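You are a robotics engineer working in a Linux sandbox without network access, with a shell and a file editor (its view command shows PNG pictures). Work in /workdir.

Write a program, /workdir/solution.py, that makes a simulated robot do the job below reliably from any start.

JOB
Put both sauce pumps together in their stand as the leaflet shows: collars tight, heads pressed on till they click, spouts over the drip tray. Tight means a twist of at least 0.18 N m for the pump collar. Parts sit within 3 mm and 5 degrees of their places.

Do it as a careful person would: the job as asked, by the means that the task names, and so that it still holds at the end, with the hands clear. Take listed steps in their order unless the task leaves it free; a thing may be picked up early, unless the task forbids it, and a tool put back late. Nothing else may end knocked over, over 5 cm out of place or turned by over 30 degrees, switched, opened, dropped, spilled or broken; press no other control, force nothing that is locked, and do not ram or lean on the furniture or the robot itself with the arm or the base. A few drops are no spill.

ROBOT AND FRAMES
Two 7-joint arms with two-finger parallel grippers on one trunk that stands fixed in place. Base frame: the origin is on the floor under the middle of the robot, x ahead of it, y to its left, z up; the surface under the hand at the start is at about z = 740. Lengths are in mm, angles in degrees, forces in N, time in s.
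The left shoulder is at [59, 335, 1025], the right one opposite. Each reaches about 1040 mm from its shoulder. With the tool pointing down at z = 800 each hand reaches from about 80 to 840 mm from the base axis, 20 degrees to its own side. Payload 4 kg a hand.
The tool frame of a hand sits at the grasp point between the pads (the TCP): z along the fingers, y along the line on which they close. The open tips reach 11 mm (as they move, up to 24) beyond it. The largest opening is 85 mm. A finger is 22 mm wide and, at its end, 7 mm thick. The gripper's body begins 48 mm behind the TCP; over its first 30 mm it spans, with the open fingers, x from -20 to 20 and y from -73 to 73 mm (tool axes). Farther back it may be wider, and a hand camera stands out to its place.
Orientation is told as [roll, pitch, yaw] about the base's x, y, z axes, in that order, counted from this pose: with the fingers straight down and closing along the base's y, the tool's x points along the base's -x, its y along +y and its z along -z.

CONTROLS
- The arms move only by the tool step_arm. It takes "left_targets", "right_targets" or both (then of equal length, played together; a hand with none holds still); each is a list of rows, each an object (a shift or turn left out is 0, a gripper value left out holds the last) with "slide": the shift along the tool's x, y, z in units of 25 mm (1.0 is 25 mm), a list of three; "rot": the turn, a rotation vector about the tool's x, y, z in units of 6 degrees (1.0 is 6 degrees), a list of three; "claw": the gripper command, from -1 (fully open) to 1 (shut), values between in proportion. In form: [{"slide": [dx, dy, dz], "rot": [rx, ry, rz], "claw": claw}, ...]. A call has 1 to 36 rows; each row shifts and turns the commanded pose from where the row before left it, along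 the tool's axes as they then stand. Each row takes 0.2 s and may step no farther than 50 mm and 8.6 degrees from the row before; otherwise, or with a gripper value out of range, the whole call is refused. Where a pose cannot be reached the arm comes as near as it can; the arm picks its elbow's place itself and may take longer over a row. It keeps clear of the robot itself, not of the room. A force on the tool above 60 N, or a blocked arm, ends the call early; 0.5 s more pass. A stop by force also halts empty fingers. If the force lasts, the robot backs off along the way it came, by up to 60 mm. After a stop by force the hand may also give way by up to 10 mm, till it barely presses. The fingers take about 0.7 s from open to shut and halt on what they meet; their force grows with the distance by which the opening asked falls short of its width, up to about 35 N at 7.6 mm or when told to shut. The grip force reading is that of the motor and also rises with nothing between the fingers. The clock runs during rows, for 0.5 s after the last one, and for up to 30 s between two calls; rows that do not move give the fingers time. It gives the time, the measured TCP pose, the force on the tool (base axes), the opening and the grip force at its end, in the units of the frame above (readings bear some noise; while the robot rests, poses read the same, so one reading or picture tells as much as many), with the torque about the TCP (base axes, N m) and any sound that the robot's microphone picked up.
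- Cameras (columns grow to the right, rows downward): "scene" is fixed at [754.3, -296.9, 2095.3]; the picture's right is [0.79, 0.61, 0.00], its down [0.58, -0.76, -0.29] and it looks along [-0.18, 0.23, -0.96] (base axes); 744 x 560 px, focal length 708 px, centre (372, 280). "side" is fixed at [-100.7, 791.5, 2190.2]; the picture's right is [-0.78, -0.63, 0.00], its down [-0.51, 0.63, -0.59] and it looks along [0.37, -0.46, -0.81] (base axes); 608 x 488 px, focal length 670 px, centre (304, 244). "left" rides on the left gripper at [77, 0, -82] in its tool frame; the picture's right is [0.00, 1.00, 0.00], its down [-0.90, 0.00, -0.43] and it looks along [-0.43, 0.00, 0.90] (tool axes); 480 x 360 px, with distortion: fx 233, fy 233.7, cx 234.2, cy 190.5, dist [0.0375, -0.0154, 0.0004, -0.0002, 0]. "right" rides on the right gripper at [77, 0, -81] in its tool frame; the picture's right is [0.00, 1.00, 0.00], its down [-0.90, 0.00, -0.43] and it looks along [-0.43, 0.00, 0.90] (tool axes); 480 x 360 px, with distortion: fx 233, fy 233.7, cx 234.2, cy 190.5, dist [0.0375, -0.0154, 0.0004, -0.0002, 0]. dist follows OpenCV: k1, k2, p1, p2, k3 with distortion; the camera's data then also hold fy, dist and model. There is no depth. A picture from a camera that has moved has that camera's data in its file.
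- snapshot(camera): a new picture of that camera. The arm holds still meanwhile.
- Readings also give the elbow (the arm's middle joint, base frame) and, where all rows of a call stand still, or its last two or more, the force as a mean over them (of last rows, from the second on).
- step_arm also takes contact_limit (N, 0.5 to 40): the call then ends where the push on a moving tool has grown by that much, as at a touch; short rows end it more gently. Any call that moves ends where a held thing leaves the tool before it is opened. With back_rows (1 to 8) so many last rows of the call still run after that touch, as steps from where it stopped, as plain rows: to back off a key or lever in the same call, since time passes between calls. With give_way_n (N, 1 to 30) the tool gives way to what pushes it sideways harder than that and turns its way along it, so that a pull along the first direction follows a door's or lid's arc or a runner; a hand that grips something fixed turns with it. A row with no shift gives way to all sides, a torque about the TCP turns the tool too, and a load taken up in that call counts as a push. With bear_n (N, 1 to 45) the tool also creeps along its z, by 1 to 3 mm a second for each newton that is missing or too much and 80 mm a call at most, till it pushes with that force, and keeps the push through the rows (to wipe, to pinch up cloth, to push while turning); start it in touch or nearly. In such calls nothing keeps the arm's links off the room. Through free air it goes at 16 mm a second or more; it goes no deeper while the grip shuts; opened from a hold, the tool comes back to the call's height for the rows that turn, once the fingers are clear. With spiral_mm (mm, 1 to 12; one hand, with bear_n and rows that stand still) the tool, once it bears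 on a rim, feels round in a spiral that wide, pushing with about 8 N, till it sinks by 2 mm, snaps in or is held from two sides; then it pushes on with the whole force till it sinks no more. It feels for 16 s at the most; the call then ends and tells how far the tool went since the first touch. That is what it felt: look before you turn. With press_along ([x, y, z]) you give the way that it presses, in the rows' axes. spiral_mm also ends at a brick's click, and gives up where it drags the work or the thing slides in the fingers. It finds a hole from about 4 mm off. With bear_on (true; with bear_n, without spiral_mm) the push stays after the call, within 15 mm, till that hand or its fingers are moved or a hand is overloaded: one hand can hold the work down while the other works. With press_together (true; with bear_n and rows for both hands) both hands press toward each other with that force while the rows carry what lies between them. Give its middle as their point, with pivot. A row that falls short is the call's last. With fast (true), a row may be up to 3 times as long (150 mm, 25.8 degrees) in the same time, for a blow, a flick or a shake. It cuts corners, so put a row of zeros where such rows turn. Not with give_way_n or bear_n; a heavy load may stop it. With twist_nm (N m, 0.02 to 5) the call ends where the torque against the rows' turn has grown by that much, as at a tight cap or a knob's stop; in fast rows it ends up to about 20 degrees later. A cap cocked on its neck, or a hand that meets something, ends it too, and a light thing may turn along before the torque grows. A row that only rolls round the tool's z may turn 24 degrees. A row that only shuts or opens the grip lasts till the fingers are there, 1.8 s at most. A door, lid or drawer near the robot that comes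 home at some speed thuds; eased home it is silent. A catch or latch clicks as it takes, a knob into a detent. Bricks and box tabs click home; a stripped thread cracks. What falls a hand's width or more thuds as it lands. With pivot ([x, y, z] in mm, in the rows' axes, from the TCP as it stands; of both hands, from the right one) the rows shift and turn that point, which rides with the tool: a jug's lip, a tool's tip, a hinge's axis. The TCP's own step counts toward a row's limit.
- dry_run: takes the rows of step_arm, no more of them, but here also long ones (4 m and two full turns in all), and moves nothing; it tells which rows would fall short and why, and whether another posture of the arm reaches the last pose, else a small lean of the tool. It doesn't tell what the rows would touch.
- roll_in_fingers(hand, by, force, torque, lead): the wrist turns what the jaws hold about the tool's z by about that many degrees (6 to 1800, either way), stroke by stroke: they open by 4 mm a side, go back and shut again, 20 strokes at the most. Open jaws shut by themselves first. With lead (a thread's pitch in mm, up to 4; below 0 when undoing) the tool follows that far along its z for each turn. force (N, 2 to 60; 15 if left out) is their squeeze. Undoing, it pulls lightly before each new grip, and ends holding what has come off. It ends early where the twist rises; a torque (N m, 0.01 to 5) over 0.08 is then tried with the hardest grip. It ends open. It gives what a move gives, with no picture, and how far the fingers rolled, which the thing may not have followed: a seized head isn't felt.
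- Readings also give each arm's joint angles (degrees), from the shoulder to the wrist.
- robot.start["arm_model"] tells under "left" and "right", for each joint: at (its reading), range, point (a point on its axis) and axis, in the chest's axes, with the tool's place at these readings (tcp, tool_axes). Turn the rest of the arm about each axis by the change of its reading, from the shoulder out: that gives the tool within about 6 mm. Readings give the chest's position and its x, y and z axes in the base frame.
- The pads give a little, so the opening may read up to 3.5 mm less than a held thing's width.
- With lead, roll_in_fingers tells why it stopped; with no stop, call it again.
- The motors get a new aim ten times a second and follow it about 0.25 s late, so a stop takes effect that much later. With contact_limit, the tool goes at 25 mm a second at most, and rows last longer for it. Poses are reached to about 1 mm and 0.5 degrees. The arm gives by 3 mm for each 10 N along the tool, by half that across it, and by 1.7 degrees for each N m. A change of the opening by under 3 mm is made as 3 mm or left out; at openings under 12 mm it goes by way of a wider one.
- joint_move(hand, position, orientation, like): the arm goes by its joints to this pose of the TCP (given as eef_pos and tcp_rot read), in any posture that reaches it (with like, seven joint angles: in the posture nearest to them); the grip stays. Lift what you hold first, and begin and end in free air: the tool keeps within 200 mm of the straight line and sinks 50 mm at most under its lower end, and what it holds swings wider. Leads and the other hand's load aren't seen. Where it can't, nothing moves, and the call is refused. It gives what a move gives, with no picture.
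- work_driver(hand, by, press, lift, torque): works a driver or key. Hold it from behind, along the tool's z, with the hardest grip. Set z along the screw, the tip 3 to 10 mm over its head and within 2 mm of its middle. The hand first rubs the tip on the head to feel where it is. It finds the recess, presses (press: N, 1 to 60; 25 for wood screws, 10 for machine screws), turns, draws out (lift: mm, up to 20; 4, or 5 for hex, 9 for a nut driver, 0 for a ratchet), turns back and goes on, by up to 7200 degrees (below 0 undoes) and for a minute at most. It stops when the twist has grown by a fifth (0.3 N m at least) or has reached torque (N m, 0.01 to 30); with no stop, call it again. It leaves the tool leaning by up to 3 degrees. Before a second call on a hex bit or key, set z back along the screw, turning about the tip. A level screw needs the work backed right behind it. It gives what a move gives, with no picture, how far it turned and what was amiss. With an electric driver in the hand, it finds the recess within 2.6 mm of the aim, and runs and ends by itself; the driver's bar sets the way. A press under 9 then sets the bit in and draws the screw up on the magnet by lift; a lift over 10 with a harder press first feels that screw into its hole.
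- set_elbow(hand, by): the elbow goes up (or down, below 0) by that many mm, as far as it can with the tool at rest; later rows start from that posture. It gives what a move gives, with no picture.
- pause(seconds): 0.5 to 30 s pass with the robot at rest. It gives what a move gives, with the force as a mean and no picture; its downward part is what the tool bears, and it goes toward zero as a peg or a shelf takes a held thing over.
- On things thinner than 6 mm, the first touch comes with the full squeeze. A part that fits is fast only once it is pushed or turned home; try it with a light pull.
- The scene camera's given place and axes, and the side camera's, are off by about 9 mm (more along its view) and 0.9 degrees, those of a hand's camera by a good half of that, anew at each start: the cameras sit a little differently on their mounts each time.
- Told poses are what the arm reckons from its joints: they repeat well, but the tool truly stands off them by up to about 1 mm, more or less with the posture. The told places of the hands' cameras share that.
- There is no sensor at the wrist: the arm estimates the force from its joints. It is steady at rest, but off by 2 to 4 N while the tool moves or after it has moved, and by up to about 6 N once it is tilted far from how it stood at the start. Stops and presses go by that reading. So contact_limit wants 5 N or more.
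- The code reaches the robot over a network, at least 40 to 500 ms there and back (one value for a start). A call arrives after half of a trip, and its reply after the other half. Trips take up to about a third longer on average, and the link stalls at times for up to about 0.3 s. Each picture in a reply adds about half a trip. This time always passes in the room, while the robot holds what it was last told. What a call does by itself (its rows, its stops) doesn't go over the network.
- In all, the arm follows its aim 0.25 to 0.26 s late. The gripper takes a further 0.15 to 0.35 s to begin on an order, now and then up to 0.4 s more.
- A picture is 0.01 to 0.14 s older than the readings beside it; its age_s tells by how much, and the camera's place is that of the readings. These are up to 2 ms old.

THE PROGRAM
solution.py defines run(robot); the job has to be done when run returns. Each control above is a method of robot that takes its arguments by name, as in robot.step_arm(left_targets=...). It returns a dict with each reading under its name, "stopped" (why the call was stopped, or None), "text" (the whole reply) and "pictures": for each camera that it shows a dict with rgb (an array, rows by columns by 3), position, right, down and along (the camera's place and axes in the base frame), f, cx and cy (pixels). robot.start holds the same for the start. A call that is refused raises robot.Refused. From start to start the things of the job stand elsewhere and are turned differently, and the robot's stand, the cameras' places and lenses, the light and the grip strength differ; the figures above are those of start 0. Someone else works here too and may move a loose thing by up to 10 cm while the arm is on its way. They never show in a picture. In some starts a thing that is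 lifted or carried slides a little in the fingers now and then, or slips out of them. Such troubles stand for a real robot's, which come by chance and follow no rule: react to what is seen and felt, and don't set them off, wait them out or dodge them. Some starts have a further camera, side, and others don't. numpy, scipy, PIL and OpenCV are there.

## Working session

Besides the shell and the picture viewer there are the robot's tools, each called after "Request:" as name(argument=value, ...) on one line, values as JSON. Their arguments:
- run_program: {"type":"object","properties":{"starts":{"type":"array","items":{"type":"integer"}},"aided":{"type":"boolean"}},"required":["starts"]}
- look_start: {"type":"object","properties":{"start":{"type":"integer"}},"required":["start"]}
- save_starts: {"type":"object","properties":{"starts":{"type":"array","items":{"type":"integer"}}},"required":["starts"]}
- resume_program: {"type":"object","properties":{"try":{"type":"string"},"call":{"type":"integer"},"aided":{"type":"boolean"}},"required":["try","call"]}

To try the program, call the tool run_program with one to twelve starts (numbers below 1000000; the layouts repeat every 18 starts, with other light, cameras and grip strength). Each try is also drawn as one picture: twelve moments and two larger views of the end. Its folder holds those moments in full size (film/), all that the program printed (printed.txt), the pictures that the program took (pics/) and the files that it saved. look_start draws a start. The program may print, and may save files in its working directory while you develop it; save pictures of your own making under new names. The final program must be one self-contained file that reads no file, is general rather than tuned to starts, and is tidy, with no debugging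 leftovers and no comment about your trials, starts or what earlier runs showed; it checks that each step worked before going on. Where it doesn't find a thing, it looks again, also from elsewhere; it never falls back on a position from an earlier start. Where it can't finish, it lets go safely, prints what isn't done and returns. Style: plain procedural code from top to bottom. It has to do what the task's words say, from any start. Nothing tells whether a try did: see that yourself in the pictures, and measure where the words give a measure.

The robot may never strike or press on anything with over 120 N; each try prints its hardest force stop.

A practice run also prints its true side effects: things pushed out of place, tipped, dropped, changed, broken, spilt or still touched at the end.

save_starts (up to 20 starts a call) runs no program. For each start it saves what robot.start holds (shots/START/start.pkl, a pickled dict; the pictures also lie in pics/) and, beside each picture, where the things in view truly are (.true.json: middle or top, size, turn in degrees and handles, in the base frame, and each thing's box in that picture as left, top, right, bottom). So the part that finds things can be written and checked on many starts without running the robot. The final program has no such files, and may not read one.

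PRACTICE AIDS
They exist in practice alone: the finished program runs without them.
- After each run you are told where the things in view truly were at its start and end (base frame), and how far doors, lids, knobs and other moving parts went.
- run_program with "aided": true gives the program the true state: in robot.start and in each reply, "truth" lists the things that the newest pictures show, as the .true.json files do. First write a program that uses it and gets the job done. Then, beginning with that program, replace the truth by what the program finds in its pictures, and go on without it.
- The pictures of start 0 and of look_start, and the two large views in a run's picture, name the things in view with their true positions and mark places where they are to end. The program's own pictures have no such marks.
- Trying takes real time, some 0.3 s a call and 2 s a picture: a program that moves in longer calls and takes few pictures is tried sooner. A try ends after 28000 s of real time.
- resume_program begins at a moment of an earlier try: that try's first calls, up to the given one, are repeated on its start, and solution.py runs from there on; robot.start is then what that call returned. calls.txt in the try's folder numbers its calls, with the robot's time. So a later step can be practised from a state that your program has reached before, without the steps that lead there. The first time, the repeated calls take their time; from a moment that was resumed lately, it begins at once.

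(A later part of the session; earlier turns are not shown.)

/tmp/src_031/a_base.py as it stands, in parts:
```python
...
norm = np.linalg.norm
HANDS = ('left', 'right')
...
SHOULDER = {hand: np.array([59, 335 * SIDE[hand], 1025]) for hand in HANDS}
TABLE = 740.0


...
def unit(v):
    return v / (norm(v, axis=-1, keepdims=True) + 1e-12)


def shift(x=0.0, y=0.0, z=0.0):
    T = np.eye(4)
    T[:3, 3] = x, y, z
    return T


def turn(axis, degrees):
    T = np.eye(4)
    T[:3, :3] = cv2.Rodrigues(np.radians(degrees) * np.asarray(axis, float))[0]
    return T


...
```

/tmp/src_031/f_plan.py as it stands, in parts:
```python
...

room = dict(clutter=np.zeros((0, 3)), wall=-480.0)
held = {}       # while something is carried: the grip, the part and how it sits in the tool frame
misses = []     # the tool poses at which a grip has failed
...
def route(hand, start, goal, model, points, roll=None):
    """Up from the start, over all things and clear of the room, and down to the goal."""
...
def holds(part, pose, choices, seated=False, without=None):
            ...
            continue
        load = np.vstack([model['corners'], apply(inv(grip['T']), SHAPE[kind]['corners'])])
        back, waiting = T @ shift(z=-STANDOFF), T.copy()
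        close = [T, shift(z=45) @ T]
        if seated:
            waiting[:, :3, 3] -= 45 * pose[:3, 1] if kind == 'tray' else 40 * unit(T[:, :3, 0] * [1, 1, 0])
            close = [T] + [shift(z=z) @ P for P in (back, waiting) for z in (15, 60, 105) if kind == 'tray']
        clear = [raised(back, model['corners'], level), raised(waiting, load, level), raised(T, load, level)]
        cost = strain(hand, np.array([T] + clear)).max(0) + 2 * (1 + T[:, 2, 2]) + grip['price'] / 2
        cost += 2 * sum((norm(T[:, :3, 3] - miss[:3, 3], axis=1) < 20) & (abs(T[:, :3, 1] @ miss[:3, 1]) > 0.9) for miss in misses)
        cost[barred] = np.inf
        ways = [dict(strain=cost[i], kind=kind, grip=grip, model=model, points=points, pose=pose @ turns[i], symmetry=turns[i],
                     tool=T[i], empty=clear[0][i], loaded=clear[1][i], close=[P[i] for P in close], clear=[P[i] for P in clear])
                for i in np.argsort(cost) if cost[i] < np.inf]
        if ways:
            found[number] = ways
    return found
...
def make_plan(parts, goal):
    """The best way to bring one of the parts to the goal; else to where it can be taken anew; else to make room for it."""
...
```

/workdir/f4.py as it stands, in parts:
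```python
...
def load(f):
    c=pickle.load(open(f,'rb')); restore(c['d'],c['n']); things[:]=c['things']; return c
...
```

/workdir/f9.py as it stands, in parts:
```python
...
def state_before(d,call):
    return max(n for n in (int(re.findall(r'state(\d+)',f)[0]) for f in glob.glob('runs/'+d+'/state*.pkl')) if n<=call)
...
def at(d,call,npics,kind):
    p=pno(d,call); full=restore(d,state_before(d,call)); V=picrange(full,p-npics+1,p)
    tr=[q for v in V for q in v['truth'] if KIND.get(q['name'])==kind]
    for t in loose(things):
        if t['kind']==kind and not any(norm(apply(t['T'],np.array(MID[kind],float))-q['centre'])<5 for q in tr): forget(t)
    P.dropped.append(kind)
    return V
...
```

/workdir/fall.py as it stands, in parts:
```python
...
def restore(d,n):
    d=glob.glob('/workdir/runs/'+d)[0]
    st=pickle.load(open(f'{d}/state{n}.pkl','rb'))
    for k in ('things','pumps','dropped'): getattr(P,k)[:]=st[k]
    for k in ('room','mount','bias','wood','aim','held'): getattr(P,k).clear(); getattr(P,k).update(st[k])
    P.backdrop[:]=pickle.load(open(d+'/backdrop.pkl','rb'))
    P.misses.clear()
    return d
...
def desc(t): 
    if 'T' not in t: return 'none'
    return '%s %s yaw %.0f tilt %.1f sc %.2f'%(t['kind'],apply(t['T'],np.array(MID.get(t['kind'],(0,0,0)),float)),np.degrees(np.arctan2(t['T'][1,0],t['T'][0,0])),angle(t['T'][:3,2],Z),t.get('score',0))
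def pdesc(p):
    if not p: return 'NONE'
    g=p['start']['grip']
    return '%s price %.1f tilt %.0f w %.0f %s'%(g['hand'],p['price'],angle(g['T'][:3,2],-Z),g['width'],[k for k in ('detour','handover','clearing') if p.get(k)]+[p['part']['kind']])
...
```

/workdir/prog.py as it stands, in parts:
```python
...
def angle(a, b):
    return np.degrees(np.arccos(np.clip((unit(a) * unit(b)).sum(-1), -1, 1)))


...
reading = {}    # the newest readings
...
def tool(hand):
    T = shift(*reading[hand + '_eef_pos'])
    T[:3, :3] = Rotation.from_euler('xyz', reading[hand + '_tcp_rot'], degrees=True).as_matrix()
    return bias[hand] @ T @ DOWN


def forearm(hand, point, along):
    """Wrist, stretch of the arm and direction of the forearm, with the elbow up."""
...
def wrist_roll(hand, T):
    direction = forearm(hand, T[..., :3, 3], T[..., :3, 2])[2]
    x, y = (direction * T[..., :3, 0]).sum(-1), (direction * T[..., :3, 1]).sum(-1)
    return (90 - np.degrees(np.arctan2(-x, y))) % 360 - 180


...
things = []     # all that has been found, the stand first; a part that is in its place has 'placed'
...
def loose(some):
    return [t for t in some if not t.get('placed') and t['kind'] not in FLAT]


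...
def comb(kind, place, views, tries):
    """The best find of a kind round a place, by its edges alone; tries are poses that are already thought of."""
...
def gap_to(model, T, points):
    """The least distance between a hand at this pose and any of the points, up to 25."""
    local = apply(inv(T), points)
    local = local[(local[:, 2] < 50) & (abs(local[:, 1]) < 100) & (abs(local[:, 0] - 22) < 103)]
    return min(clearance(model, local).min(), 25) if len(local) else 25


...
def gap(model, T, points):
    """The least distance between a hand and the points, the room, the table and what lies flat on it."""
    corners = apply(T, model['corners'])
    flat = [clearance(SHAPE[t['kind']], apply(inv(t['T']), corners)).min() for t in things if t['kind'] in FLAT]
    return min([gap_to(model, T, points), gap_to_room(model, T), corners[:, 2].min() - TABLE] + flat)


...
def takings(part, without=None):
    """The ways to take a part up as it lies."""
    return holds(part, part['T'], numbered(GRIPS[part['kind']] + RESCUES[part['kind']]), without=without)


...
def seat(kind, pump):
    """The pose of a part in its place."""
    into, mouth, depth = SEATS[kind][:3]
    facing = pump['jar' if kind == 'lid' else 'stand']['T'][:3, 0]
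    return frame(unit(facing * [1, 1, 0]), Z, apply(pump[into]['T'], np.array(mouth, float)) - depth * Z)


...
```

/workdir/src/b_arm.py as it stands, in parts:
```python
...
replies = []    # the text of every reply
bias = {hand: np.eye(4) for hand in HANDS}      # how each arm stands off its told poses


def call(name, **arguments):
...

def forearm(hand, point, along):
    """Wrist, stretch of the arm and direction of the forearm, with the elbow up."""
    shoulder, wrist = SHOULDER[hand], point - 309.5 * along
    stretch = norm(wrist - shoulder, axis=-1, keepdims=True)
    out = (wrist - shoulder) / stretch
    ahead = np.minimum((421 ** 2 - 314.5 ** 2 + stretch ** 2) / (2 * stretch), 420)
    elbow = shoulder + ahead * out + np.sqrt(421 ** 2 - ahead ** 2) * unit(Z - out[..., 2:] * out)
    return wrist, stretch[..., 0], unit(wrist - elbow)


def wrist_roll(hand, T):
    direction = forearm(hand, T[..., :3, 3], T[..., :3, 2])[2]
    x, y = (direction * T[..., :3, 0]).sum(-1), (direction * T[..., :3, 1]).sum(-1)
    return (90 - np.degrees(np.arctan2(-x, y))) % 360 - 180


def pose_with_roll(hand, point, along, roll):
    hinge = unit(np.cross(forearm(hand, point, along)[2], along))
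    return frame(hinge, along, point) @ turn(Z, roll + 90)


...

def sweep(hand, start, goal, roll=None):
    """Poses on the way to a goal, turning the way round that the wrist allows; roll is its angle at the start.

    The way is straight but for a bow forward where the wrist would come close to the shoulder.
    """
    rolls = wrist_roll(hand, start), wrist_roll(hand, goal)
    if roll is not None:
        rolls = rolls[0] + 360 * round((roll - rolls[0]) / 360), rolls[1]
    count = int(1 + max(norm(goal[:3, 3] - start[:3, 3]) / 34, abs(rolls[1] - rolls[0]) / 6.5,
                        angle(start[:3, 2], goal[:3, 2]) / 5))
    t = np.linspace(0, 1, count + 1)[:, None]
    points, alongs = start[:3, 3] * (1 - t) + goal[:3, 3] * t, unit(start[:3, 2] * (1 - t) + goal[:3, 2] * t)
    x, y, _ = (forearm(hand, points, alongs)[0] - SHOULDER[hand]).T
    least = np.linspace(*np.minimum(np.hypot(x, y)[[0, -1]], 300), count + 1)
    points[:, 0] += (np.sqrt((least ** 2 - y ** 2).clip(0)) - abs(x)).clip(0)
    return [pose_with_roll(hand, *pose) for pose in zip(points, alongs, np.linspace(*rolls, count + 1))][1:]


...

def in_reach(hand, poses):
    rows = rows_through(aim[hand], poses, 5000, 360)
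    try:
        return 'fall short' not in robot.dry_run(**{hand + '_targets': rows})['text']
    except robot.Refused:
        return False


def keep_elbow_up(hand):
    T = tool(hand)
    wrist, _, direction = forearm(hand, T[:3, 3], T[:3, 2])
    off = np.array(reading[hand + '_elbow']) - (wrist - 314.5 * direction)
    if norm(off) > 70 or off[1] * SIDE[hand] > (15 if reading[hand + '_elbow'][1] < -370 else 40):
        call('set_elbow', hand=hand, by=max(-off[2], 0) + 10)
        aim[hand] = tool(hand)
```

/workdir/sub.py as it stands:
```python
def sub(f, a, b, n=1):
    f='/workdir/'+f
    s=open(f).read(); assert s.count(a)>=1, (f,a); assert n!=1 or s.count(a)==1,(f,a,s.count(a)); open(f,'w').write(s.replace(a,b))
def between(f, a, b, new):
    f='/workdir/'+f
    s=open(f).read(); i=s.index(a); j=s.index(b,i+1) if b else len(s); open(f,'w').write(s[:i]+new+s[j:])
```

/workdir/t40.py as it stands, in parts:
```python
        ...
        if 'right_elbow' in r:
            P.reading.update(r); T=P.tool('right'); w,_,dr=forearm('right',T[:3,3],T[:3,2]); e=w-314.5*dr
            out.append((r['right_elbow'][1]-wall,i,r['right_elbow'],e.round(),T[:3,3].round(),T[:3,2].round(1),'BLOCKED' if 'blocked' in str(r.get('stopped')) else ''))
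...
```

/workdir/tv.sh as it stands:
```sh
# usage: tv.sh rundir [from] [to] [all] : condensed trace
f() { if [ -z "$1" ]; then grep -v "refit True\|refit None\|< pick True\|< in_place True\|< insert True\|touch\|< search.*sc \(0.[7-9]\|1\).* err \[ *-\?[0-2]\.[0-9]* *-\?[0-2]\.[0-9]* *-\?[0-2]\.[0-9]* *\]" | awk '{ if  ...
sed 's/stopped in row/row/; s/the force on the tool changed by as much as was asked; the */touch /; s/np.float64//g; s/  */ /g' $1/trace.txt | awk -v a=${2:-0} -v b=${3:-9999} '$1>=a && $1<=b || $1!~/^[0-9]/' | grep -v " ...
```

View /workdir/v/a.png

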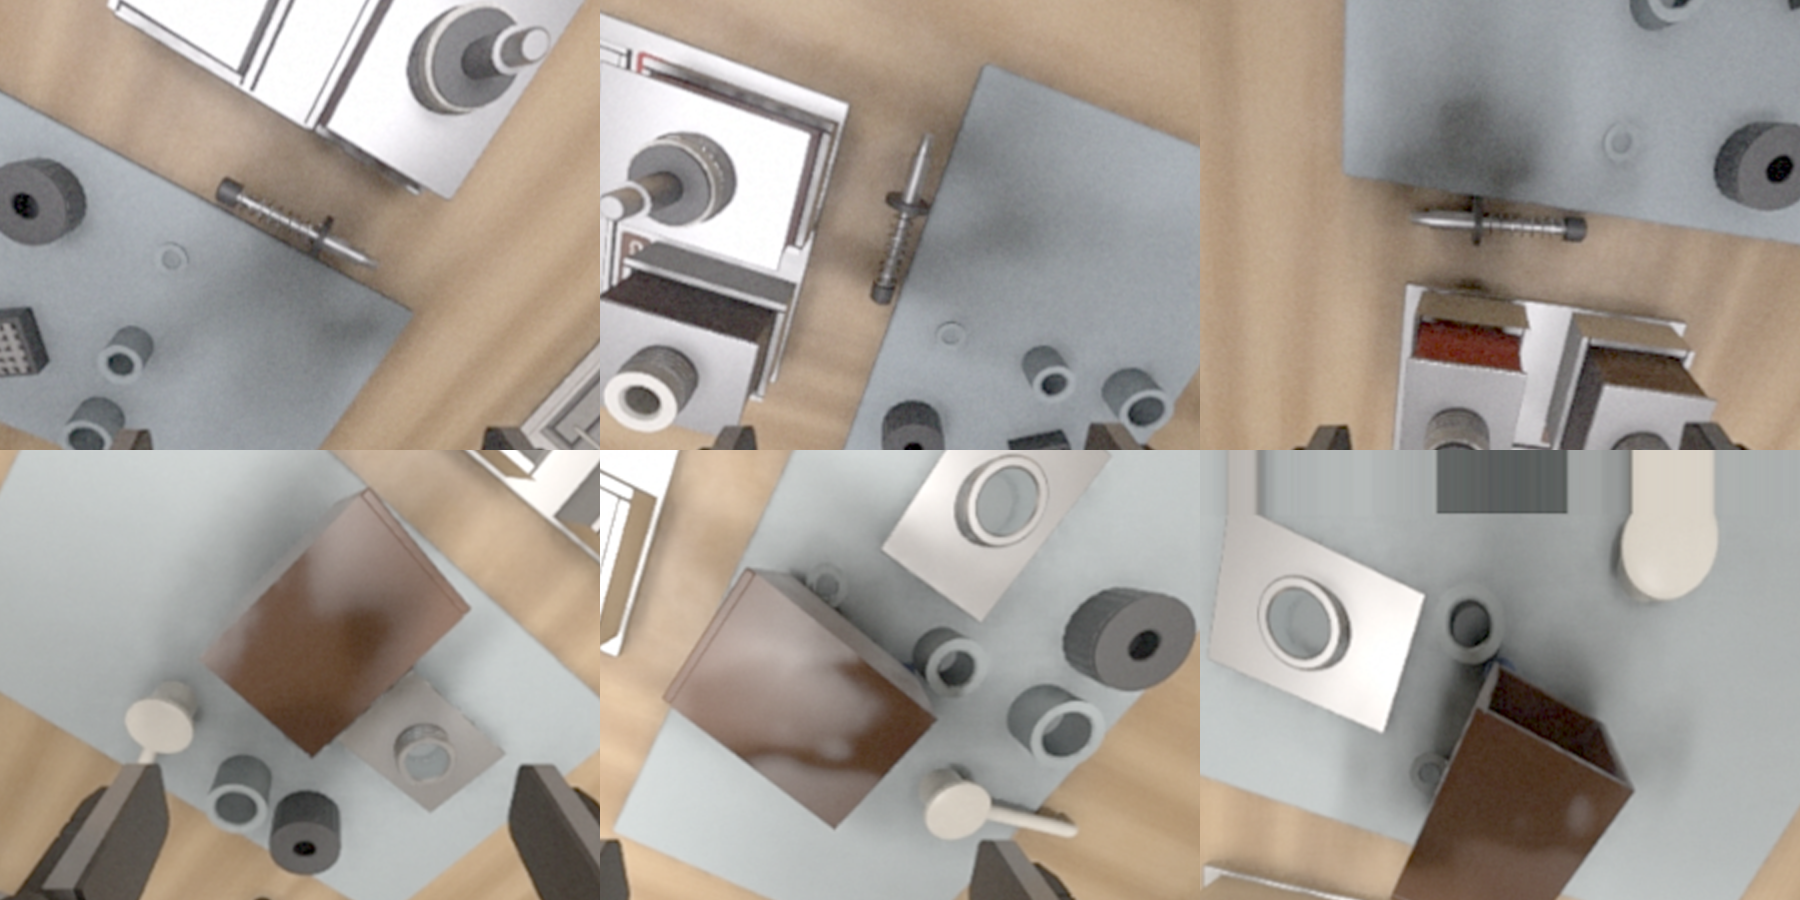

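```bash
cd /workdir && cat > f35.py <<'EOF'
from f9 import *
L=pickle.load(open('runs/032_start260/log.pkl','rb'))
print(pickle.load(open(glob.glob('runs/032_start260/state*.pkl')[0],'rb'))['room']['wall'])
for i in (459,460,461,462,463,464,471,473,474,475,481,505,506,507,508,510,511,514,515,519,520):
    n,k,r=L[i]
    t=[l for l in r['text'].split('\n') if not re.match(r'^(time|left_|right_|chest)',l)]
    print(i,n,k.get('by',''),r.get('right_joint angles'),r.get('right_elbow'),r.get('left_joint angles') if i in(481,514,515) else '',' | '.join(t)[:330])
print([ (j['range']) for j in L[0][2]['arm_model']['right']['joints']] if 'joints' in L[0][2]['arm_model']['right'] else L[0][2]['arm_model']['right'])
P.feasible=lambda plan:True
d='032_start265'; V=at(d,512,10,'plunger')
part=comb('plunger',np.array([552,-166,752.]),V,[]); things.append(part); print(desc(part))
st=takings(part); best=[]
for n,ways in st.items():
    for w in ways:
        g=[gap(w['model'],T,w['points']) for T in w['close']]
        best.append((round(min(g),1),n,w['grip']['point'],w['tool'][:3,2].round(2),round(w['strain'],1),round(gap_to(w['model'],w['tool'],w['points'][w['points'][:,2]>760]),1)))
for b in sorted(best,key=lambda b:-b[0])[:8]: print(b)
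EOF
python3 f35.py
```

```text
-536.0
459 snapshot  None None  taken
460 dry_run  None None  every row is in reach
461 step_arm  [12.0, 31.8, 25.5, 83.9, -14.3, 67.5, -89.3] [279.9, -289.0, 1380.9]  right joints allow a turn about the tool's z of: [120.0, -320.0]
462 step_arm  [25.5, 21.1, 30.0, 105.8, 11.6, 41.6, -82.8] [202.0, -268.8, 1416.0]  right joints allow a turn about the tool's z of: [160.0, -290.0]
463 step_arm  [41.2, 20.6, 41.2, 122.5, 51.4, 27.4, -81.7] [178.9, -235.1, 1417.0]  right joints allow a turn about the tool's z of: [210.0, -270.0]
464 set_elbow 18.164405501104284 [33.1, 18.8, 30.5, 122.5, 57.6, 30.6, -87.1] [180.0, -258.9, 1422.0]  
471 step_arm  [72.6, 36.5, 92.9, 123.6, 120.7, -30.0, -148.5] [147.9, -90.1, 1359.0]  right joints allow a turn about the tool's z of: [40.0, -360.0]
473 step_arm  [74.9, 43.7, 103.2, 123.2, 93.3, -58.4, -175.5] [150.1, -49.0, 1325.0]  right hand out of reach, approached as far as the arm can: row 10 (row 10: joint 7 at its end (1 is at the shoulder); short by 1.0 mm and 3.0 degrees) | right joints allow a turn about the tool's z of: [0.0, -350.0]
474 set_elbow 125.74200133710679 [75.6, 40.9, 101.0, 123.2, 94.3, -54.7, -175.5] [142.1, -62.1, 1339.0]  right hand out of reach, approached as far as the arm can: row 1
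475 step_arm  [75.1, 42.9, 102.5, 123.6, 92.9, -57.1, -175.4] [147.1, -51.9, 1329.0]  right hand out of reach, approached as far as the arm can: row 1 (row 1: joint 7 at its end (1 is at the shoulder); short by 4.0 mm and 7.0 degrees) | right joints allow a turn about the tool's z of: [0.0, -350.0]
481 step_arm  [75.7, 38.9, 99.3, 123.7, 93.9, -52.4, -175.4] [139.1, -71.8, 1348.0] [47.4, 11.0, -17.2, 97.4, 42.2, 81.1, 30.0] left hand out of reach, approached as far as the arm can: row 23 (row 23: the arm would meet the other arm; short by 12.0 mm and 6.0 degrees) | left joints allow a turn about the tool's z of: [150.0, -200.0]
505 step_arm  [-2.1, 11.7, -14.7, 121.5, 59.7, 28.6, -83.1] [143.0, -338.9, 1436.9]  right joints allow a turn about the tool's z of: [220.0, -270.0]
506 step_arm  [-4.3, 8.6, -17.5, 121.7, -11.2, 4.7, -137.2] [120.0, -340.1, 1441.0]  right joints allow a turn about the tool's z of: [90.0, -360.0]
507 step_arm  [-35.8, 37.3, -73.8, 127.8, -19.9, -25.1, -153.5] [257.1, -483.9, 1362.9]  right joints allow a turn about the tool's z of: [110.0, -360.0] | the right upper arm leant on something, up to 50 N | hardest press of base, trunk or arm so far: 44 N | stops so far: 1 | stopped in row 11 (right hand): the arm was blocked; the commanded pose is now the measured one
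508 set_elbow 76.59890775989174 [-32.4, 31.5, -65.4, 127.7, -6.2, -22.6, -171.2] [237.1, -452.9, 1387.1]  right hand out of reach, approached as far as the arm can: row 1 | the right upper arm leant on something, up to 34 N | hardest press of base, trunk or arm so far: 44 N | stops so far: 1
510 step_arm  [-21.3, 54.4, -75.1, 123.5, -7.6, -36.6, -149.2] [372.0, -462.0, 1274.9]  right joints allow a turn about the tool's z of: [140.0, -360.0] | hardest press of base, trunk or arm so far: 44 N | stops so far: 1
511 set_elbow 135.3582698149687 [-17.4, 45.2, -63.6, 123.6, 6.7, -36.2, -170.7] [339.2, -426.0, 1324.9]  right hand out of reach, approached as far as the arm can: row 1 | hardest press of base, trunk or arm so far: 44 N | stops so far: 1
514 step_arm  [-17.4, 45.3, -63.7, 123.6, 6.7, -36.1, -170.7] [339.1, -426.9, 1325.0] [18.8, -3.6, 18.1, 134.5, -97.9, 36.4, 18.0] left joints allow a turn about the tool's z of: [150.0, -190.0] | hardest press of base, trunk or arm so far: 44 N | stops so far: 1
515 step_arm  [-17.4, 45.3, -63.7, 123.6, 6.7, -36.1, -170.7] [339.1, -426.9, 1325.0] [23.9, 10.4, 14.6, 129.9, -120.2, 35.5, 34.1] left joints allow a turn about the tool's z of: [140.0, -270.0] | hardest press of base, trunk or arm so far: 44 N | stops so far: 1
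519 step_arm  [-30.2, 43.8, -73.8, 128.3, -13.1, -31.3, -156.7] [302.9, -482.8, 1333.1]  right joints allow a turn about the tool's z of: [120.0, -360.0] | the right upper arm leant on something, up to 59 N | hardest press of base, trunk or arm so far: 51 N | stops so far: 2 | stopped in row 6 (right hand): the arm was blocked (upper arm on something outside); the commanded pose is now the measured one
520 set_elbow 96.90208199174367 [-27.8, 38.6, -67.3, 128.4, -2.8, -30.1, -170.2] [284.0, -459.1, 1357.0]  right hand out of reach, approached as far as the arm can: row 1 | the right upper arm leant on something, up to 24 N | hardest press of base, trunk or arm so far: 51 N | stops so far: 2
{'at': [28.16, 18.69, 58.86, 85.82, -16.02, 84.41, -149.09], 'range': [[-175.0, 175.0], [-126.0, 126.0], [-175.0, 175.0], [2.0, 145.0], [-175.0, 175.0], [-117.0, 117.0], [-175.0, 175.0]], 'point': [[60.0, -330.0, -128.4], [62.5, -334.7, 0.0], [125.0, -308.5, 199.3], [187.4, -271.4, 396.8], [368.4, -372.6, 375.0], [459.0, -426.5, 364.8], [459.3, -426.4, 197.4]], 'axis': [[0.0, 0.0, 1.0], [-0.472, 0.8816, 0.0], [-0.2825, -0.1512, -0.9473], [0.4708, 0.8386, -0.2742], [-0.8542, 0.511, 0.0962], [0.5134, 0.8581, 0.0004], [-0.0012, 0.0002, 1.0]], 'slides': [False, False, False, False, False, False, False], 'tcp': [459.5, -426.5, 55.3], 'tool_axes': [[-1.0, -0.0003, -0.0012], [-0.0003, 1.0, -0.0002], [0.0012, -0.0002, -1.0]]}
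noneTraceback (most recent call last):
  File "/workdir/f35.py", line 12, in <module>
    st=takings(part); best=[]
  File "/workdir/prog.py", line 1182, in takings
    return holds(part, part['T'], numbered(GRIPS[part['kind']] + RESCUES[part['kind']]), without=without)
                       ~~~~^^^^^
KeyError: 'T'
```

```bash
cd /workdir && cat > f36.py <<'EOF'
import glob,pickle,sys
for d in sorted(glob.glob('runs/0[2-9]*')):
    if int(d[5:8])<int(sys.argv[1]): continue
    try: L=pickle.load(open(d+'/log.pkl','rb'))
    except: continue
    flip=[(i,h[0]) for i,(n,k,r) in enumerate(L) for h in ('left','right') if h+'_joint angles' in r and r[h+'_joint angles'][5]<8]
    oor=[i for i,(n,k,r) in enumerate(L) if n=='step_arm' and 'out of reach' in r['text']]
    lean=[(i,r['text'].split('leant on')[1].split('\n')[0][-10:]) for i,(n,k,r) in enumerate(L) if 'leant on' in r.get('text','')]
    if flip or oor or lean: print(d[5:],'flip',flip[:1],flip[-1:],len(flip),'oor',oor[:8],'lean',lean[:4])
EOF
python3 f36.py 22; ./tv.sh runs/032_start265 281 312 | cut -c1-200
```

```text
024_start203 flip [] [] 0 oor [509, 552, 554] lean []
024_start208 flip [] [] 0 oor [444, 446] lean []
025_start211 flip [(181, 'l')] [(181, 'l')] 1 oor [] lean []
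025_start213 flip [] [] 0 oor [] lean [(1307, 'up to 25 N'), (1308, 'up to 23 N')]
026_start3 flip [] [] 0 oor [] lean [(191, 'up to 22 N'), (192, 'up to 20 N'), (193, 'up to 19 N'), (194, 'up to 36 N')]
026_start8 flip [(192, 'l')] [(194, 'l')] 3 oor [] lean []
027_start219 flip [(88, 'r')] [(95, 'r')] 6 oor [] lean []
027_start220 flip [] [] 0 oor [] lean [(560, 'up to 63 N'), (678, 'up to 51 N')]
027_start221 flip [(144, 'l')] [(152, 'l')] 7 oor [134, 136, 137, 138, 139] lean [(138, 'up to 15 N'), (139, 'up to 18 N'), (141, ' up to 5 N'), (143, ' up to 5 N')]
030_start244 flip [] [] 0 oor [] lean [(341, 'up to 72 N'), (344, 'up to 22 N'), (347, 'up to 89 N'), (349, 'up to 60 N')]
030_start246 flip [] [] 0 oor [294] lean []
032_start259 flip [] [] 0 oor [620] lean []
032_start260 flip [(466, 'r')] [(581, 'r')] 76 oor [473, 475, 477, 481, 482, 483, 485] lean [(507, 'up to 50 N'), (508, 'up to 34 N'), (519, 'up to 59 N'), (520, 'up to 24 N')]
032_start265 flip [] [] 0 oor [] lean [(303, 'up to 46 N'), (306, 'up to 47 N'), (307, 'up to 55 N'), (308, 'up to 10 N')]
 281 p85 536.0 < comb barrel [386.9 69.5 758.9] yaw -9 tilt 95.4 sc 0.84 | err [-0.1 0.5 -0.1] tyaw 9.0 ttilt 96 edges 666 at [385.7 62.7 758.5] cpu 4
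 281 p85 536.0 < look_for missing [] cpu 9
 283 p85 548.7 < make_plan right price 20.6 tilt 75 w 30 at [385.7 62.4 758.3] 
 297 p88 573.7 in hand moved(tool) [ 3.1 0.3 -1.7] [-0. 4.6 0.5] w 29.5 barrel [472. -40.2 916.2] yaw 75 tilt 4.6 sc 0.60 | err [-1. -4.2 -1.8] tyaw 89.0 ttilt 7
 304 p90 583.6 == install ball
 305 p90 583.6 < make_plan right price 7.9 tilt 0 w 14 at [ 664.5 -325.9 747. ] cpu 7
 307 p90 592.7 ! step_arm right {} row 2 (right hand): the arm was blocked (upper arm on something outside); the c [] [440.9, -134.8, 878.2] F [-1.5, 1.5, -1.2] w 26.8
```

```bash
cd /workdir && cat > f37.py <<'EOF'
from f9 import *
def show(d,a,b,h='right'):
    L=pickle.load(open(f'runs/{d}/log.pkl','rb')); print(d,'wall',pickle.load(open(glob.glob(f'runs/{d}/state*.pkl')[0],'rb'))['room']['wall'])
    for i in range(a,b):
        n,k,r=L[i]
        if h+'_elbow' in r:
            P.reading.update(r); T=P.tool(h); w,s,dr=forearm(h,T[:3,3],T[:3,2])
            print(i,n[:4],T[:3,3].round(),T[:3,2].round(2),'elb',np.round(r[h+'_elbow']),'model',(w-314.5*dr).round(),'j',np.round(r[h+'_joint angles']),'bend %.0f roll %.0f'%(angle(dr,T[:3,2]),wrist_roll(h,T)),'LEAN' if 'leant' in r['text'] else '')
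if __name__=='__main__': show(sys.argv[1],int(sys.argv[2]),int(sys.argv[3]))
EOF
python3 f37.py 032_start265 283 312; python3 f37.py 027_start220 556 562;  python3 f37.py 026_start3 187 196
```

```text
032_start265 wall -536.0
284 step [ 333. -339. 1028.] [-0. -0. -1.] elb [  37. -336. 1445.] model [  37. -335. 1445.] j [  1.  -3.   3. 113.   0.  70.   1.] bend 70 roll -0 
285 step [375.   4. 900.] [ 0.05  0.35 -0.94] elb [ 217. -276. 1411.] model [ 184. -238. 1415.] j [ 21.  24. -21. 114. -11.  29.  50.] bend 32 roll -64 
287 step [377.  12. 812.] [ 0.04  0.29 -0.96] elb [ 274. -224. 1371.] model [ 238. -185. 1375.] j [ 28.  35. -16. 115.  -6.  18.  46.] bend 22 roll -70 
289 step [379.  23. 776.] [ 0.04  0.23 -0.97] elb [ 283. -180. 1349.] model [ 254. -153. 1351.] j [ 35.  40. -11. 112.  -4.  19.  42.] bend 21 roll -59 
290 step [379.  23. 776.] [ 0.04  0.23 -0.97] elb [ 283. -180. 1349.] model [ 254. -153. 1351.] j [ 35.  40. -11. 112.  -4.  19.  42.] bend 21 roll -59 
291 step [379.  24. 806.] [ 0.04  0.23 -0.97] elb [ 265. -194. 1366.] model [ 238. -168. 1367.] j [ 35.  36. -11. 111.  -4.  23.  41.] bend 25 roll -54 
292 step [406.   1. 923.] [ 0.12  0.5  -0.86] elb [ 200. -285. 1419.] model [ 185. -261. 1420.] j [ 20.  21. -12. 118. -43.  26.  22.] bend 29 roll -28 
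293 step [442. -28. 960.] [ 0.21  0.81 -0.54] elb [ 242. -349. 1404.] model [ 233. -305. 1407.] j [ -4.  26. -17. 127. -92.  43.   2.] bend 50 roll -1 
294 set_ [442. -28. 960.] [ 0.21  0.81 -0.54] elb [ 242. -349. 1404.] model [ 233. -305. 1407.] j [ -4.  26. -17. 127. -92.  43.   2.] bend 50 roll -1 
295 step [469. -52. 966.] [ 0.26  0.93 -0.26] elb [ 322. -405. 1346.] model [ 323. -339. 1353.] j [-15.  41. -18. 129. -99.  61. -10.] bend 72 roll 12 
296 set_ [469. -52. 966.] [ 0.26  0.93 -0.26] elb [ 322. -391. 1348.] model [ 323. -339. 1353.] j [-12.  40. -14. 129. -99.  64. -11.] bend 72 roll 12 
298 step [460. -91. 968.] [ 0.26  0.95 -0.18] elb [ 330. -428. 1332.] model [ 339. -378. 1336.] j [-19.  43. -12. 130. -93.  71.  -6.] bend 79 roll 7 
299 step [460. -91. 946.] [ 0.26  0.95 -0.18] elb [ 352. -433. 1310.] model [ 361. -382. 1314.] j [-18.  48. -12. 130. -94.  71.  -2.] bend 79 roll 3 
301 step [459. -92. 862.] [ 0.26  0.95 -0.18] elb [ 412. -447. 1224.] model [ 423. -392. 1229.] j [-18.  62. -10. 127. -95.  72.  10.] bend 81 roll -9 
302 step [459. -91. 863.] [ 0.26  0.95 -0.18] elb [ 412. -447. 1224.] model [ 423. -392. 1229.] j [-18.  62. -10. 127. -95.  72.  10.] bend 81 roll -9 
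303 step [ 441. -134.  870.] [ 0.24  0.95 -0.18] elb [ 393. -477. 1235.] model [ 406. -442. 1238.] j [-23.  60.  -6. 128. -86.  74.   8.] bend 79 roll -8 LEAN
306 step [ 441. -134.  871.] [ 0.24  0.96 -0.18] elb [ 393. -477. 1235.] model [ 406. -442. 1237.] j [-23.  60.  -6. 128. -86.  74.   7.] bend 79 roll -7 LEAN
307 step [ 441. -135.  878.] [ 0.23  0.96 -0.18] elb [ 389. -476. 1243.] model [ 402. -441. 1245.] j [-23.  59.  -6. 128. -86.  74.   6.] bend 80 roll -7 LEAN
308 set_ [ 441. -135.  878.] [ 0.23  0.96 -0.18] elb [ 389. -476. 1243.] model [ 402. -441. 1245.] j [-23.  59.  -6. 128. -86.  74.   6.] bend 80 roll -7 LEAN
309 step [ 438. -117.  923.] [ 0.24  0.95 -0.18] elb [ 363. -456. 1289.] model [ 375. -415. 1292.] j [-22.  51.  -8. 131. -88.  73.   2.] bend 80 roll -2 LEAN
310 step [ 509. -183.  938.] [ 0.2   0.82 -0.54] elb [ 284. -405. 1373.] model [ 288. -395. 1373.] j [-17.  34.  -2. 114. -70.  62.  -2.] bend 63 roll 2 
311 step [ 593. -261.  915.] [ 0.09  0.38 -0.92] elb [ 302. -345. 1368.] model [ 301. -356. 1369.] j [ -2.  35.   5.  87. -30.  59.   4.] bend 57 roll -1 
027_start220 wall -491.0
557 step [658.  60. 770.] [ 0.22  0.13 -0.97] elb [ 371. -138. 1233.] model [ 364. -131. 1231.] j [32. 60. -2. 61.  3. 44. -5.] bend 44 roll 4 
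558 step [658.  60. 770.] [ 0.22  0.13 -0.97] elb [ 371. -138. 1233.] model [ 364. -131. 1231.] j [32. 60. -2. 61.  3. 43. -5.] bend 44 roll 4 
559 step [658.  59. 800.] [ 0.22  0.13 -0.97] elb [ 364. -143. 1248.] model [ 357. -136. 1246.] j [32. 58. -2. 60.  3. 47. -5.] bend 47 roll 4 
560 step [ 534.   73. 1055.] [-0.02  1.   -0.05] elb [ 386. -421. 1274.] model [ 352. -275. 1321.] j [-14.  54. -43.  97. -77.  53.  -2.] bend 81 roll 1 LEAN
561 set_ [ 534.   73. 1055.] [-0.02  1.   -0.05] elb [ 361. -315. 1318.] model [ 352. -275. 1321.] j [  4.  46. -11.  97. -92.  75.   0.] bend 81 roll 0 
026_start3 wall -491.0
187 step [ 547.   25. 1053.] [-0.07  0.99 -0.15] elb [ 356. -334. 1323.] model [ 353. -303. 1325.] j [  0.  45.  -8.  92. -81.  78.   7.] bend 83 roll -8 
188 step [ 547.   25. 1053.] [-0.07  0.99 -0.15] elb [ 356. -334. 1323.] model [ 353. -303. 1325.] j [  0.  45.  -8.  92. -81.  78.   7.] bend 83 roll -8 
189 step [ 547.   25. 1053.] [-0.07  0.99 -0.15] elb [ 356. -334. 1323.] model [ 353. -303. 1325.] j [  0.  45.  -8.  92. -81.  78.   7.] bend 83 roll -8 
190 step [ 382. -104.  903.] [-0.11  0.24 -0.96] elb [ 216. -294. 1414.] model [ 206. -271. 1414.] j [ 15.  23. -10. 110. -16.  48. 101.] bend 50 roll -105 
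191 step [ 382. -103.  861.] [-0.36  0.76 -0.54] elb [ 363. -428. 1300.] model [ 364. -337. 1315.] j [-17.  50. -23. 109. -40.  58. 145.] bend 70 roll -157 LEAN
192 step [ 381. -102.  861.] [-0.36  0.76 -0.54] elb [ 363. -429. 1300.] model [ 364. -337. 1315.] j [-17.  50. -24. 109. -40.  58. 145.] bend 70 roll -157 LEAN
193 step [ 381. -102.  861.] [-0.36  0.76 -0.54] elb [ 363. -429. 1300.] model [ 364. -337. 1315.] j [-17.  50. -24. 109. -40.  58. 145.] bend 70 roll -157 LEAN
194 step [ 381. -103.  878.] [-0.36  0.76 -0.54] elb [ 352. -428. 1311.] model [ 353. -338. 1326.] j [-17.  48. -24. 109. -40.  60. 143.] bend 72 roll -155 LEAN
195 set_ [ 381. -103.  878.] [-0.36  0.76 -0.54] elb [ 353. -379. 1323.] model [ 354. -338. 1326.] j [ -8.  45. -10. 109. -48.  67. 150.] bend 72 roll -155 LEAN
```

```bash
cd /workdir && cat > p1.py <<'EOF'
from sub import *
between('src/b_arm.py','def sweep(','def in_reach(','''def at_least(values, limit):
    """The values along a way, raised to a line between the first and the last of them, each cut down to the limit."""
    return np.maximum(values, np.linspace(*np.minimum(values[[0, -1]], limit), len(values)))


def sweep(hand, start, goal, roll=None):
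    """Poses on the way to a goal, turning the way round that the wrist allows; roll is its angle at the start.

    The way is nearly straight, but the wrist keeps away from the shoulder, stays bent and swivels evenly.
    """
    rolls = wrist_roll(hand, start), wrist_roll(hand, goal)
    if roll is not None:
        rolls = rolls[0] + 360 * round((roll - rolls[0]) / 360), rolls[1]
    count = int(2 + max(norm(goal[:3, 3] - start[:3, 3]) / 34, abs(rolls[1] - rolls[0]) / 6.5,
                        angle(start[:3, 2], goal[:3, 2]) / 5))
    alongs = unit(np.linspace(start[:3, 2], goal[:3, 2], count))
    wrists = np.linspace(start[:3, 3], goal[:3, 3], count) - WRIST * alongs
    x, y, _ = (wrists - SHOULDER[hand]).T
    wrists[:, 0] += np.sqrt((at_least(np.hypot(x, y), 300) ** 2 - y ** 2).clip(0)) - abs(x)
    ahead, sideways = forearm(hand, wrists, 0)[2], unit(np.cross(Z, wrists - SHOULDER[hand]))
    down = np.cross(sideways, ahead)
    bends = np.radians(at_least(angle(ahead, alongs), 35))[:, None]
    swivels = np.linspace(*np.arctan2((alongs * sideways).sum(1), (alongs * down).sum(1))[[0, -1]], count)[:, None]
    alongs = np.cos(bends) * ahead + np.sin(bends) * (np.cos(swivels) * down + np.sin(swivels) * sideways)
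    return [pose_with_roll(hand, *pose) for pose in zip(wrists + WRIST * alongs, alongs, np.linspace(*rolls, count))][1:]


def strain(hand, T):
    """How near each of the poses lies to the limits of the arm, and its elbow to the wall; infinite beyond them."""
    elbow, stretch, direction = forearm(hand, T[..., :3, 3], T[..., :3, 2])
    bend, roll = angle(direction, T[..., :3, 2]), abs(wrist_roll(hand, T))
    spare = elbow[..., 1] - room['wall'] - 60 * (1 + T[..., 2, 2])      # it strays farther when the hand leans
    over = np.array([(stretch - 680) / 25, (bend - 85) / 10, (35 - bend) / 12, (roll - 100) / 25, (100 - spare) / 15])
    within = (280 < stretch) & (stretch < 728) & (bend < 106) & (roll < 160) & (spare > 70)
    return np.where(within, (over.clip(0) ** 2).sum(0) + roll / 200, np.inf)


''')
between('src/b_arm.py','def forearm(','def wrist_roll(','''def forearm(hand, point, along):
    """Elbow, stretch of the arm and direction of the forearm, with the elbow up."""
    shoulder, wrist = SHOULDER[hand], point - WRIST * along
    stretch = norm(wrist - shoulder, axis=-1, keepdims=True)
    out = (wrist - shoulder) / stretch
    ahead = np.minimum((UPPER_ARM ** 2 - FOREARM ** 2 + stretch ** 2) / (2 * stretch), UPPER_ARM - 1)
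    elbow = shoulder + ahead * out + np.sqrt(UPPER_ARM ** 2 - ahead ** 2) * unit(Z - out[..., 2:] * out)
    return elbow, stretch[..., 0], unit(wrist - elbow)


''')
sub('src/b_arm.py',"""    wrist, _, direction = forearm(hand, T[:3, 3], T[:3, 2])
    off = np.array(reading[hand + '_elbow']) - (wrist - 314.5 * direction)
""","""    off = np.array(reading[hand + '_elbow']) - forearm(hand, T[:3, 3], T[:3, 2])[0]
""")
sub('src/a_base.py',"""TABLE = 740.0
""","""UPPER_ARM, FOREARM, WRIST = 421, 314.5, 309.5       # the last is from the wrist to the TCP
TABLE = 740.0
""")
sub('src/f_plan.py',"room = dict(clutter=np.zeros((0, 3)), wall=-480.0)\n","")
sub('src/b_arm.py',"""bias = {hand: np.eye(4) for hand in HANDS}      # how each arm stands off its told poses
""","""bias = {hand: np.eye(4) for hand in HANDS}      # how each arm stands off its told poses
room = dict(clutter=np.zeros((0, 3)), wall=-480.0)      # till the room has been mapped, the wall is taken to be close
""")
sub('src/f_plan.py',"strain(hand, np.array([T] + clear))","strain(hand, np.array([T, back] + clear))")
EOF
python3 p1.py; grep -n "forearm(" src/*.py
sed -i 's/w,s,dr=forearm(h,T\[:3,3\],T\[:3,2\])/e,s,dr=forearm(h,T[:3,3],T[:3,2])/; s/(w-314.5\*dr).round()/e.round()/' f37.py
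sed -i "s/w,_,dr=forearm('right',T\[:3,3\],T\[:3,2\]); e=w-314.5\*dr/e,_,dr=forearm('right',T[:3,3],T[:3,2])/" t40.py
cat > f38.py <<'EOF'
from f9 import *
P.feasible=lambda plan:True
def pr(hand,way):
    for T in way:
        e,s,dr=forearm(hand,T[:3,3],T[:3,2]); w=T[:3,3]-309.5*T[:3,2]; sd=unit(np.cross(Z,w-SHOULDER[hand]))
        print(T[:3,3].round(),T[:3,2],'elbow',e.round(),'stretch %.0f bend %.0f swivel %.0f roll %.0f'%(s,angle(dr,T[:3,2]),np.degrees(np.arctan2(T[:3,2]@sd,T[:3,2]@np.cross(sd,dr))),wrist_roll(hand,T)))
if __name__=='__main__':
    d='032_start260'; V=at(d,459,10,'head'); part=comb('head',np.array([555,-495,754.]),V,[]); things.append(part); print(desc(part))
    pump=[p for p in pumps if 'head' not in p][0]
    p=make_plan([part],shift(z=4.5)@seat('head',pump)); print(pdesc(p))
    a,b=p['start'],p['end']; h=a['grip']['hand']
    pr(h,[a['empty'],a['tool'],a['loaded']]); print()
    pr(h,route(h,a['loaded'],b['loaded'],a['model'],a['model']['corners'])[::2])
    d='032_start265'; restore(d,state_before(d,512))
    part=[t for t in loose(things) if t['kind']=='plunger'][0]; part['T']=shift(551.5,-166.5,752)@turn(Z,94)@turn(X,83.5)@shift(z=-51)
    st=takings(part); best=[]
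    for n,ways in st.items():
        for w in ways:
            g=[gap(w['model'],T,w['points']) for T in w['close']]
            best.append((round(min(g),1),n,w['grip']['point'],w['tool'][:3,2].round(2),round(w['strain'],1),round(gap_to(w['model'],w['tool'],w['points'][w['points'][:,2]>760]),1)))
    for b in sorted(best,key=lambda b:-b[0])[:8]: print(b)
EOF
python3 f38.py
```

```text
src/b_arm.py:23:def forearm(hand, point, along):
src/b_arm.py:34:    direction = forearm(hand, T[..., :3, 3], T[..., :3, 2])[2]
src/b_arm.py:40:    hinge = unit(np.cross(forearm(hand, point, along)[2], along))
src/b_arm.py:95:    ahead, sideways = forearm(hand, wrists, 0)[2], unit(np.cross(Z, wrists - SHOULDER[hand]))
src/b_arm.py:105:    elbow, stretch, direction = forearm(hand, T[..., :3, 3], T[..., :3, 2])
src/b_arm.py:123:    off = np.array(reading[hand + '_elbow']) - forearm(hand, T[:3, 3], T[:3, 2])[0]
head [ 570.6  -505.85  752.81] yaw 32 tilt 76.6 sc 0.89
right price 18.6 tilt 90 w 26 ['handover', 'head']
[ 512. -442.  956.] [ 0.4  -0.54 -0.74] elbow [ 187. -312. 1426.] stretch 371 bend 40 swivel -67 roll 96
[ 534. -471.  772.] [ 0.4  -0.54 -0.74] elbow [ 365. -310. 1313.] stretch 353 bend 38 swivel -113 roll 148
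[ 534. -471.  958.] [ 0.4  -0.54 -0.74] elbow [ 200. -323. 1421.] stretch 388 bend 38 swivel -68 roll 92

[ 534. -471.  958.] [ 0.4  -0.54 -0.74] elbow [ 200. -323. 1421.] stretch 388 bend 38 swivel -68 roll 92
[ 499. -390.  953.] [ 0.35 -0.36 -0.87] elbow [ 162. -318. 1433.] stretch 389 bend 37 swivel -42 roll 83
[ 456. -314.  955.] [ 0.28 -0.17 -0.95] elbow [ 128. -319. 1440.] stretch 389 bend 40 swivel -21 roll 79
[ 416. -241.  955.] [ 0.22  0.05 -0.98] elbow [ 105. -323. 1443.] stretch 380 bend 41 swivel -1 roll 77
[ 406. -178.  957.] [ 0.18  0.26 -0.95] elbow [ 109. -322. 1443.] stretch 375 bend 39 swivel 19 roll 75
[ 409. -126.  957.] [ 0.19  0.45 -0.87] elbow [ 126. -319. 1440.] stretch 362 bend 37 swivel 41 roll 70
[421. -84. 958.] [ 0.23  0.59 -0.78] elbow [ 151. -314. 1435.] stretch 346 bend 35 swivel 65 roll 62
[440. -50. 963.] [ 0.29  0.67 -0.68] elbow [ 172. -305. 1429.] stretch 335 bend 35 swivel 88 roll 57
[449.   8. 991.] [ 0.33  0.79 -0.52] elbow [ 194. -289. 1421.] stretch 328 bend 43 swivel 110 roll 52
[ 506.   49. 1032.] [ 0.47  0.82 -0.32] elbow [ 221. -265. 1407.] stretch 345 bend 50 swivel 132 roll 47
[ 540.   60. 1050.] [ 0.56  0.8  -0.24] elbow [ 232. -252. 1400.] stretch 357 bend 52 swivel 143 roll 45
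(np.float64(-1.5), 215, array([ 0.,  0., 80.]), array([-0.17,  0.24, -0.96]), np.float64(3.9), np.float64(8.0))
(np.float64(-2.1), 219, array([ 0.,  0., 80.]), array([ 0.09,  0.27, -0.96]), np.float64(3.9), np.float64(10.4))
(np.float64(-2.2), 47, array([ 0.,  0., 83.]), array([-0.17,  0.24, -0.96]), np.float64(3.6), np.float64(6.5))
(np.float64(-2.2), 51, array([ 0.,  0., 83.]), array([ 0.09,  0.27, -0.96]), np.float64(3.7), np.float64(8.1))
(np.float64(-2.4), 213, array([ 0.,  0., 80.]), array([-0.17,  0.24, -0.96]), np.float64(2.6), np.float64(6.2))
(np.float64(-2.9), 173, array([ 0.,  0., 48.]), array([ 0.09,  0.27, -0.96]), np.float64(2.9), np.float64(9.2))
(np.float64(-2.9), 217, array([ 0.,  0., 80.]), array([ 0.09,  0.27, -0.96]), np.float64(2.7), np.float64(8.6))
(np.float64(-3.0), 191, array([ 0.,  0., 80.]), array([ 0.03,  0.71, -0.7 ]), np.float64(7.6), 25)
```

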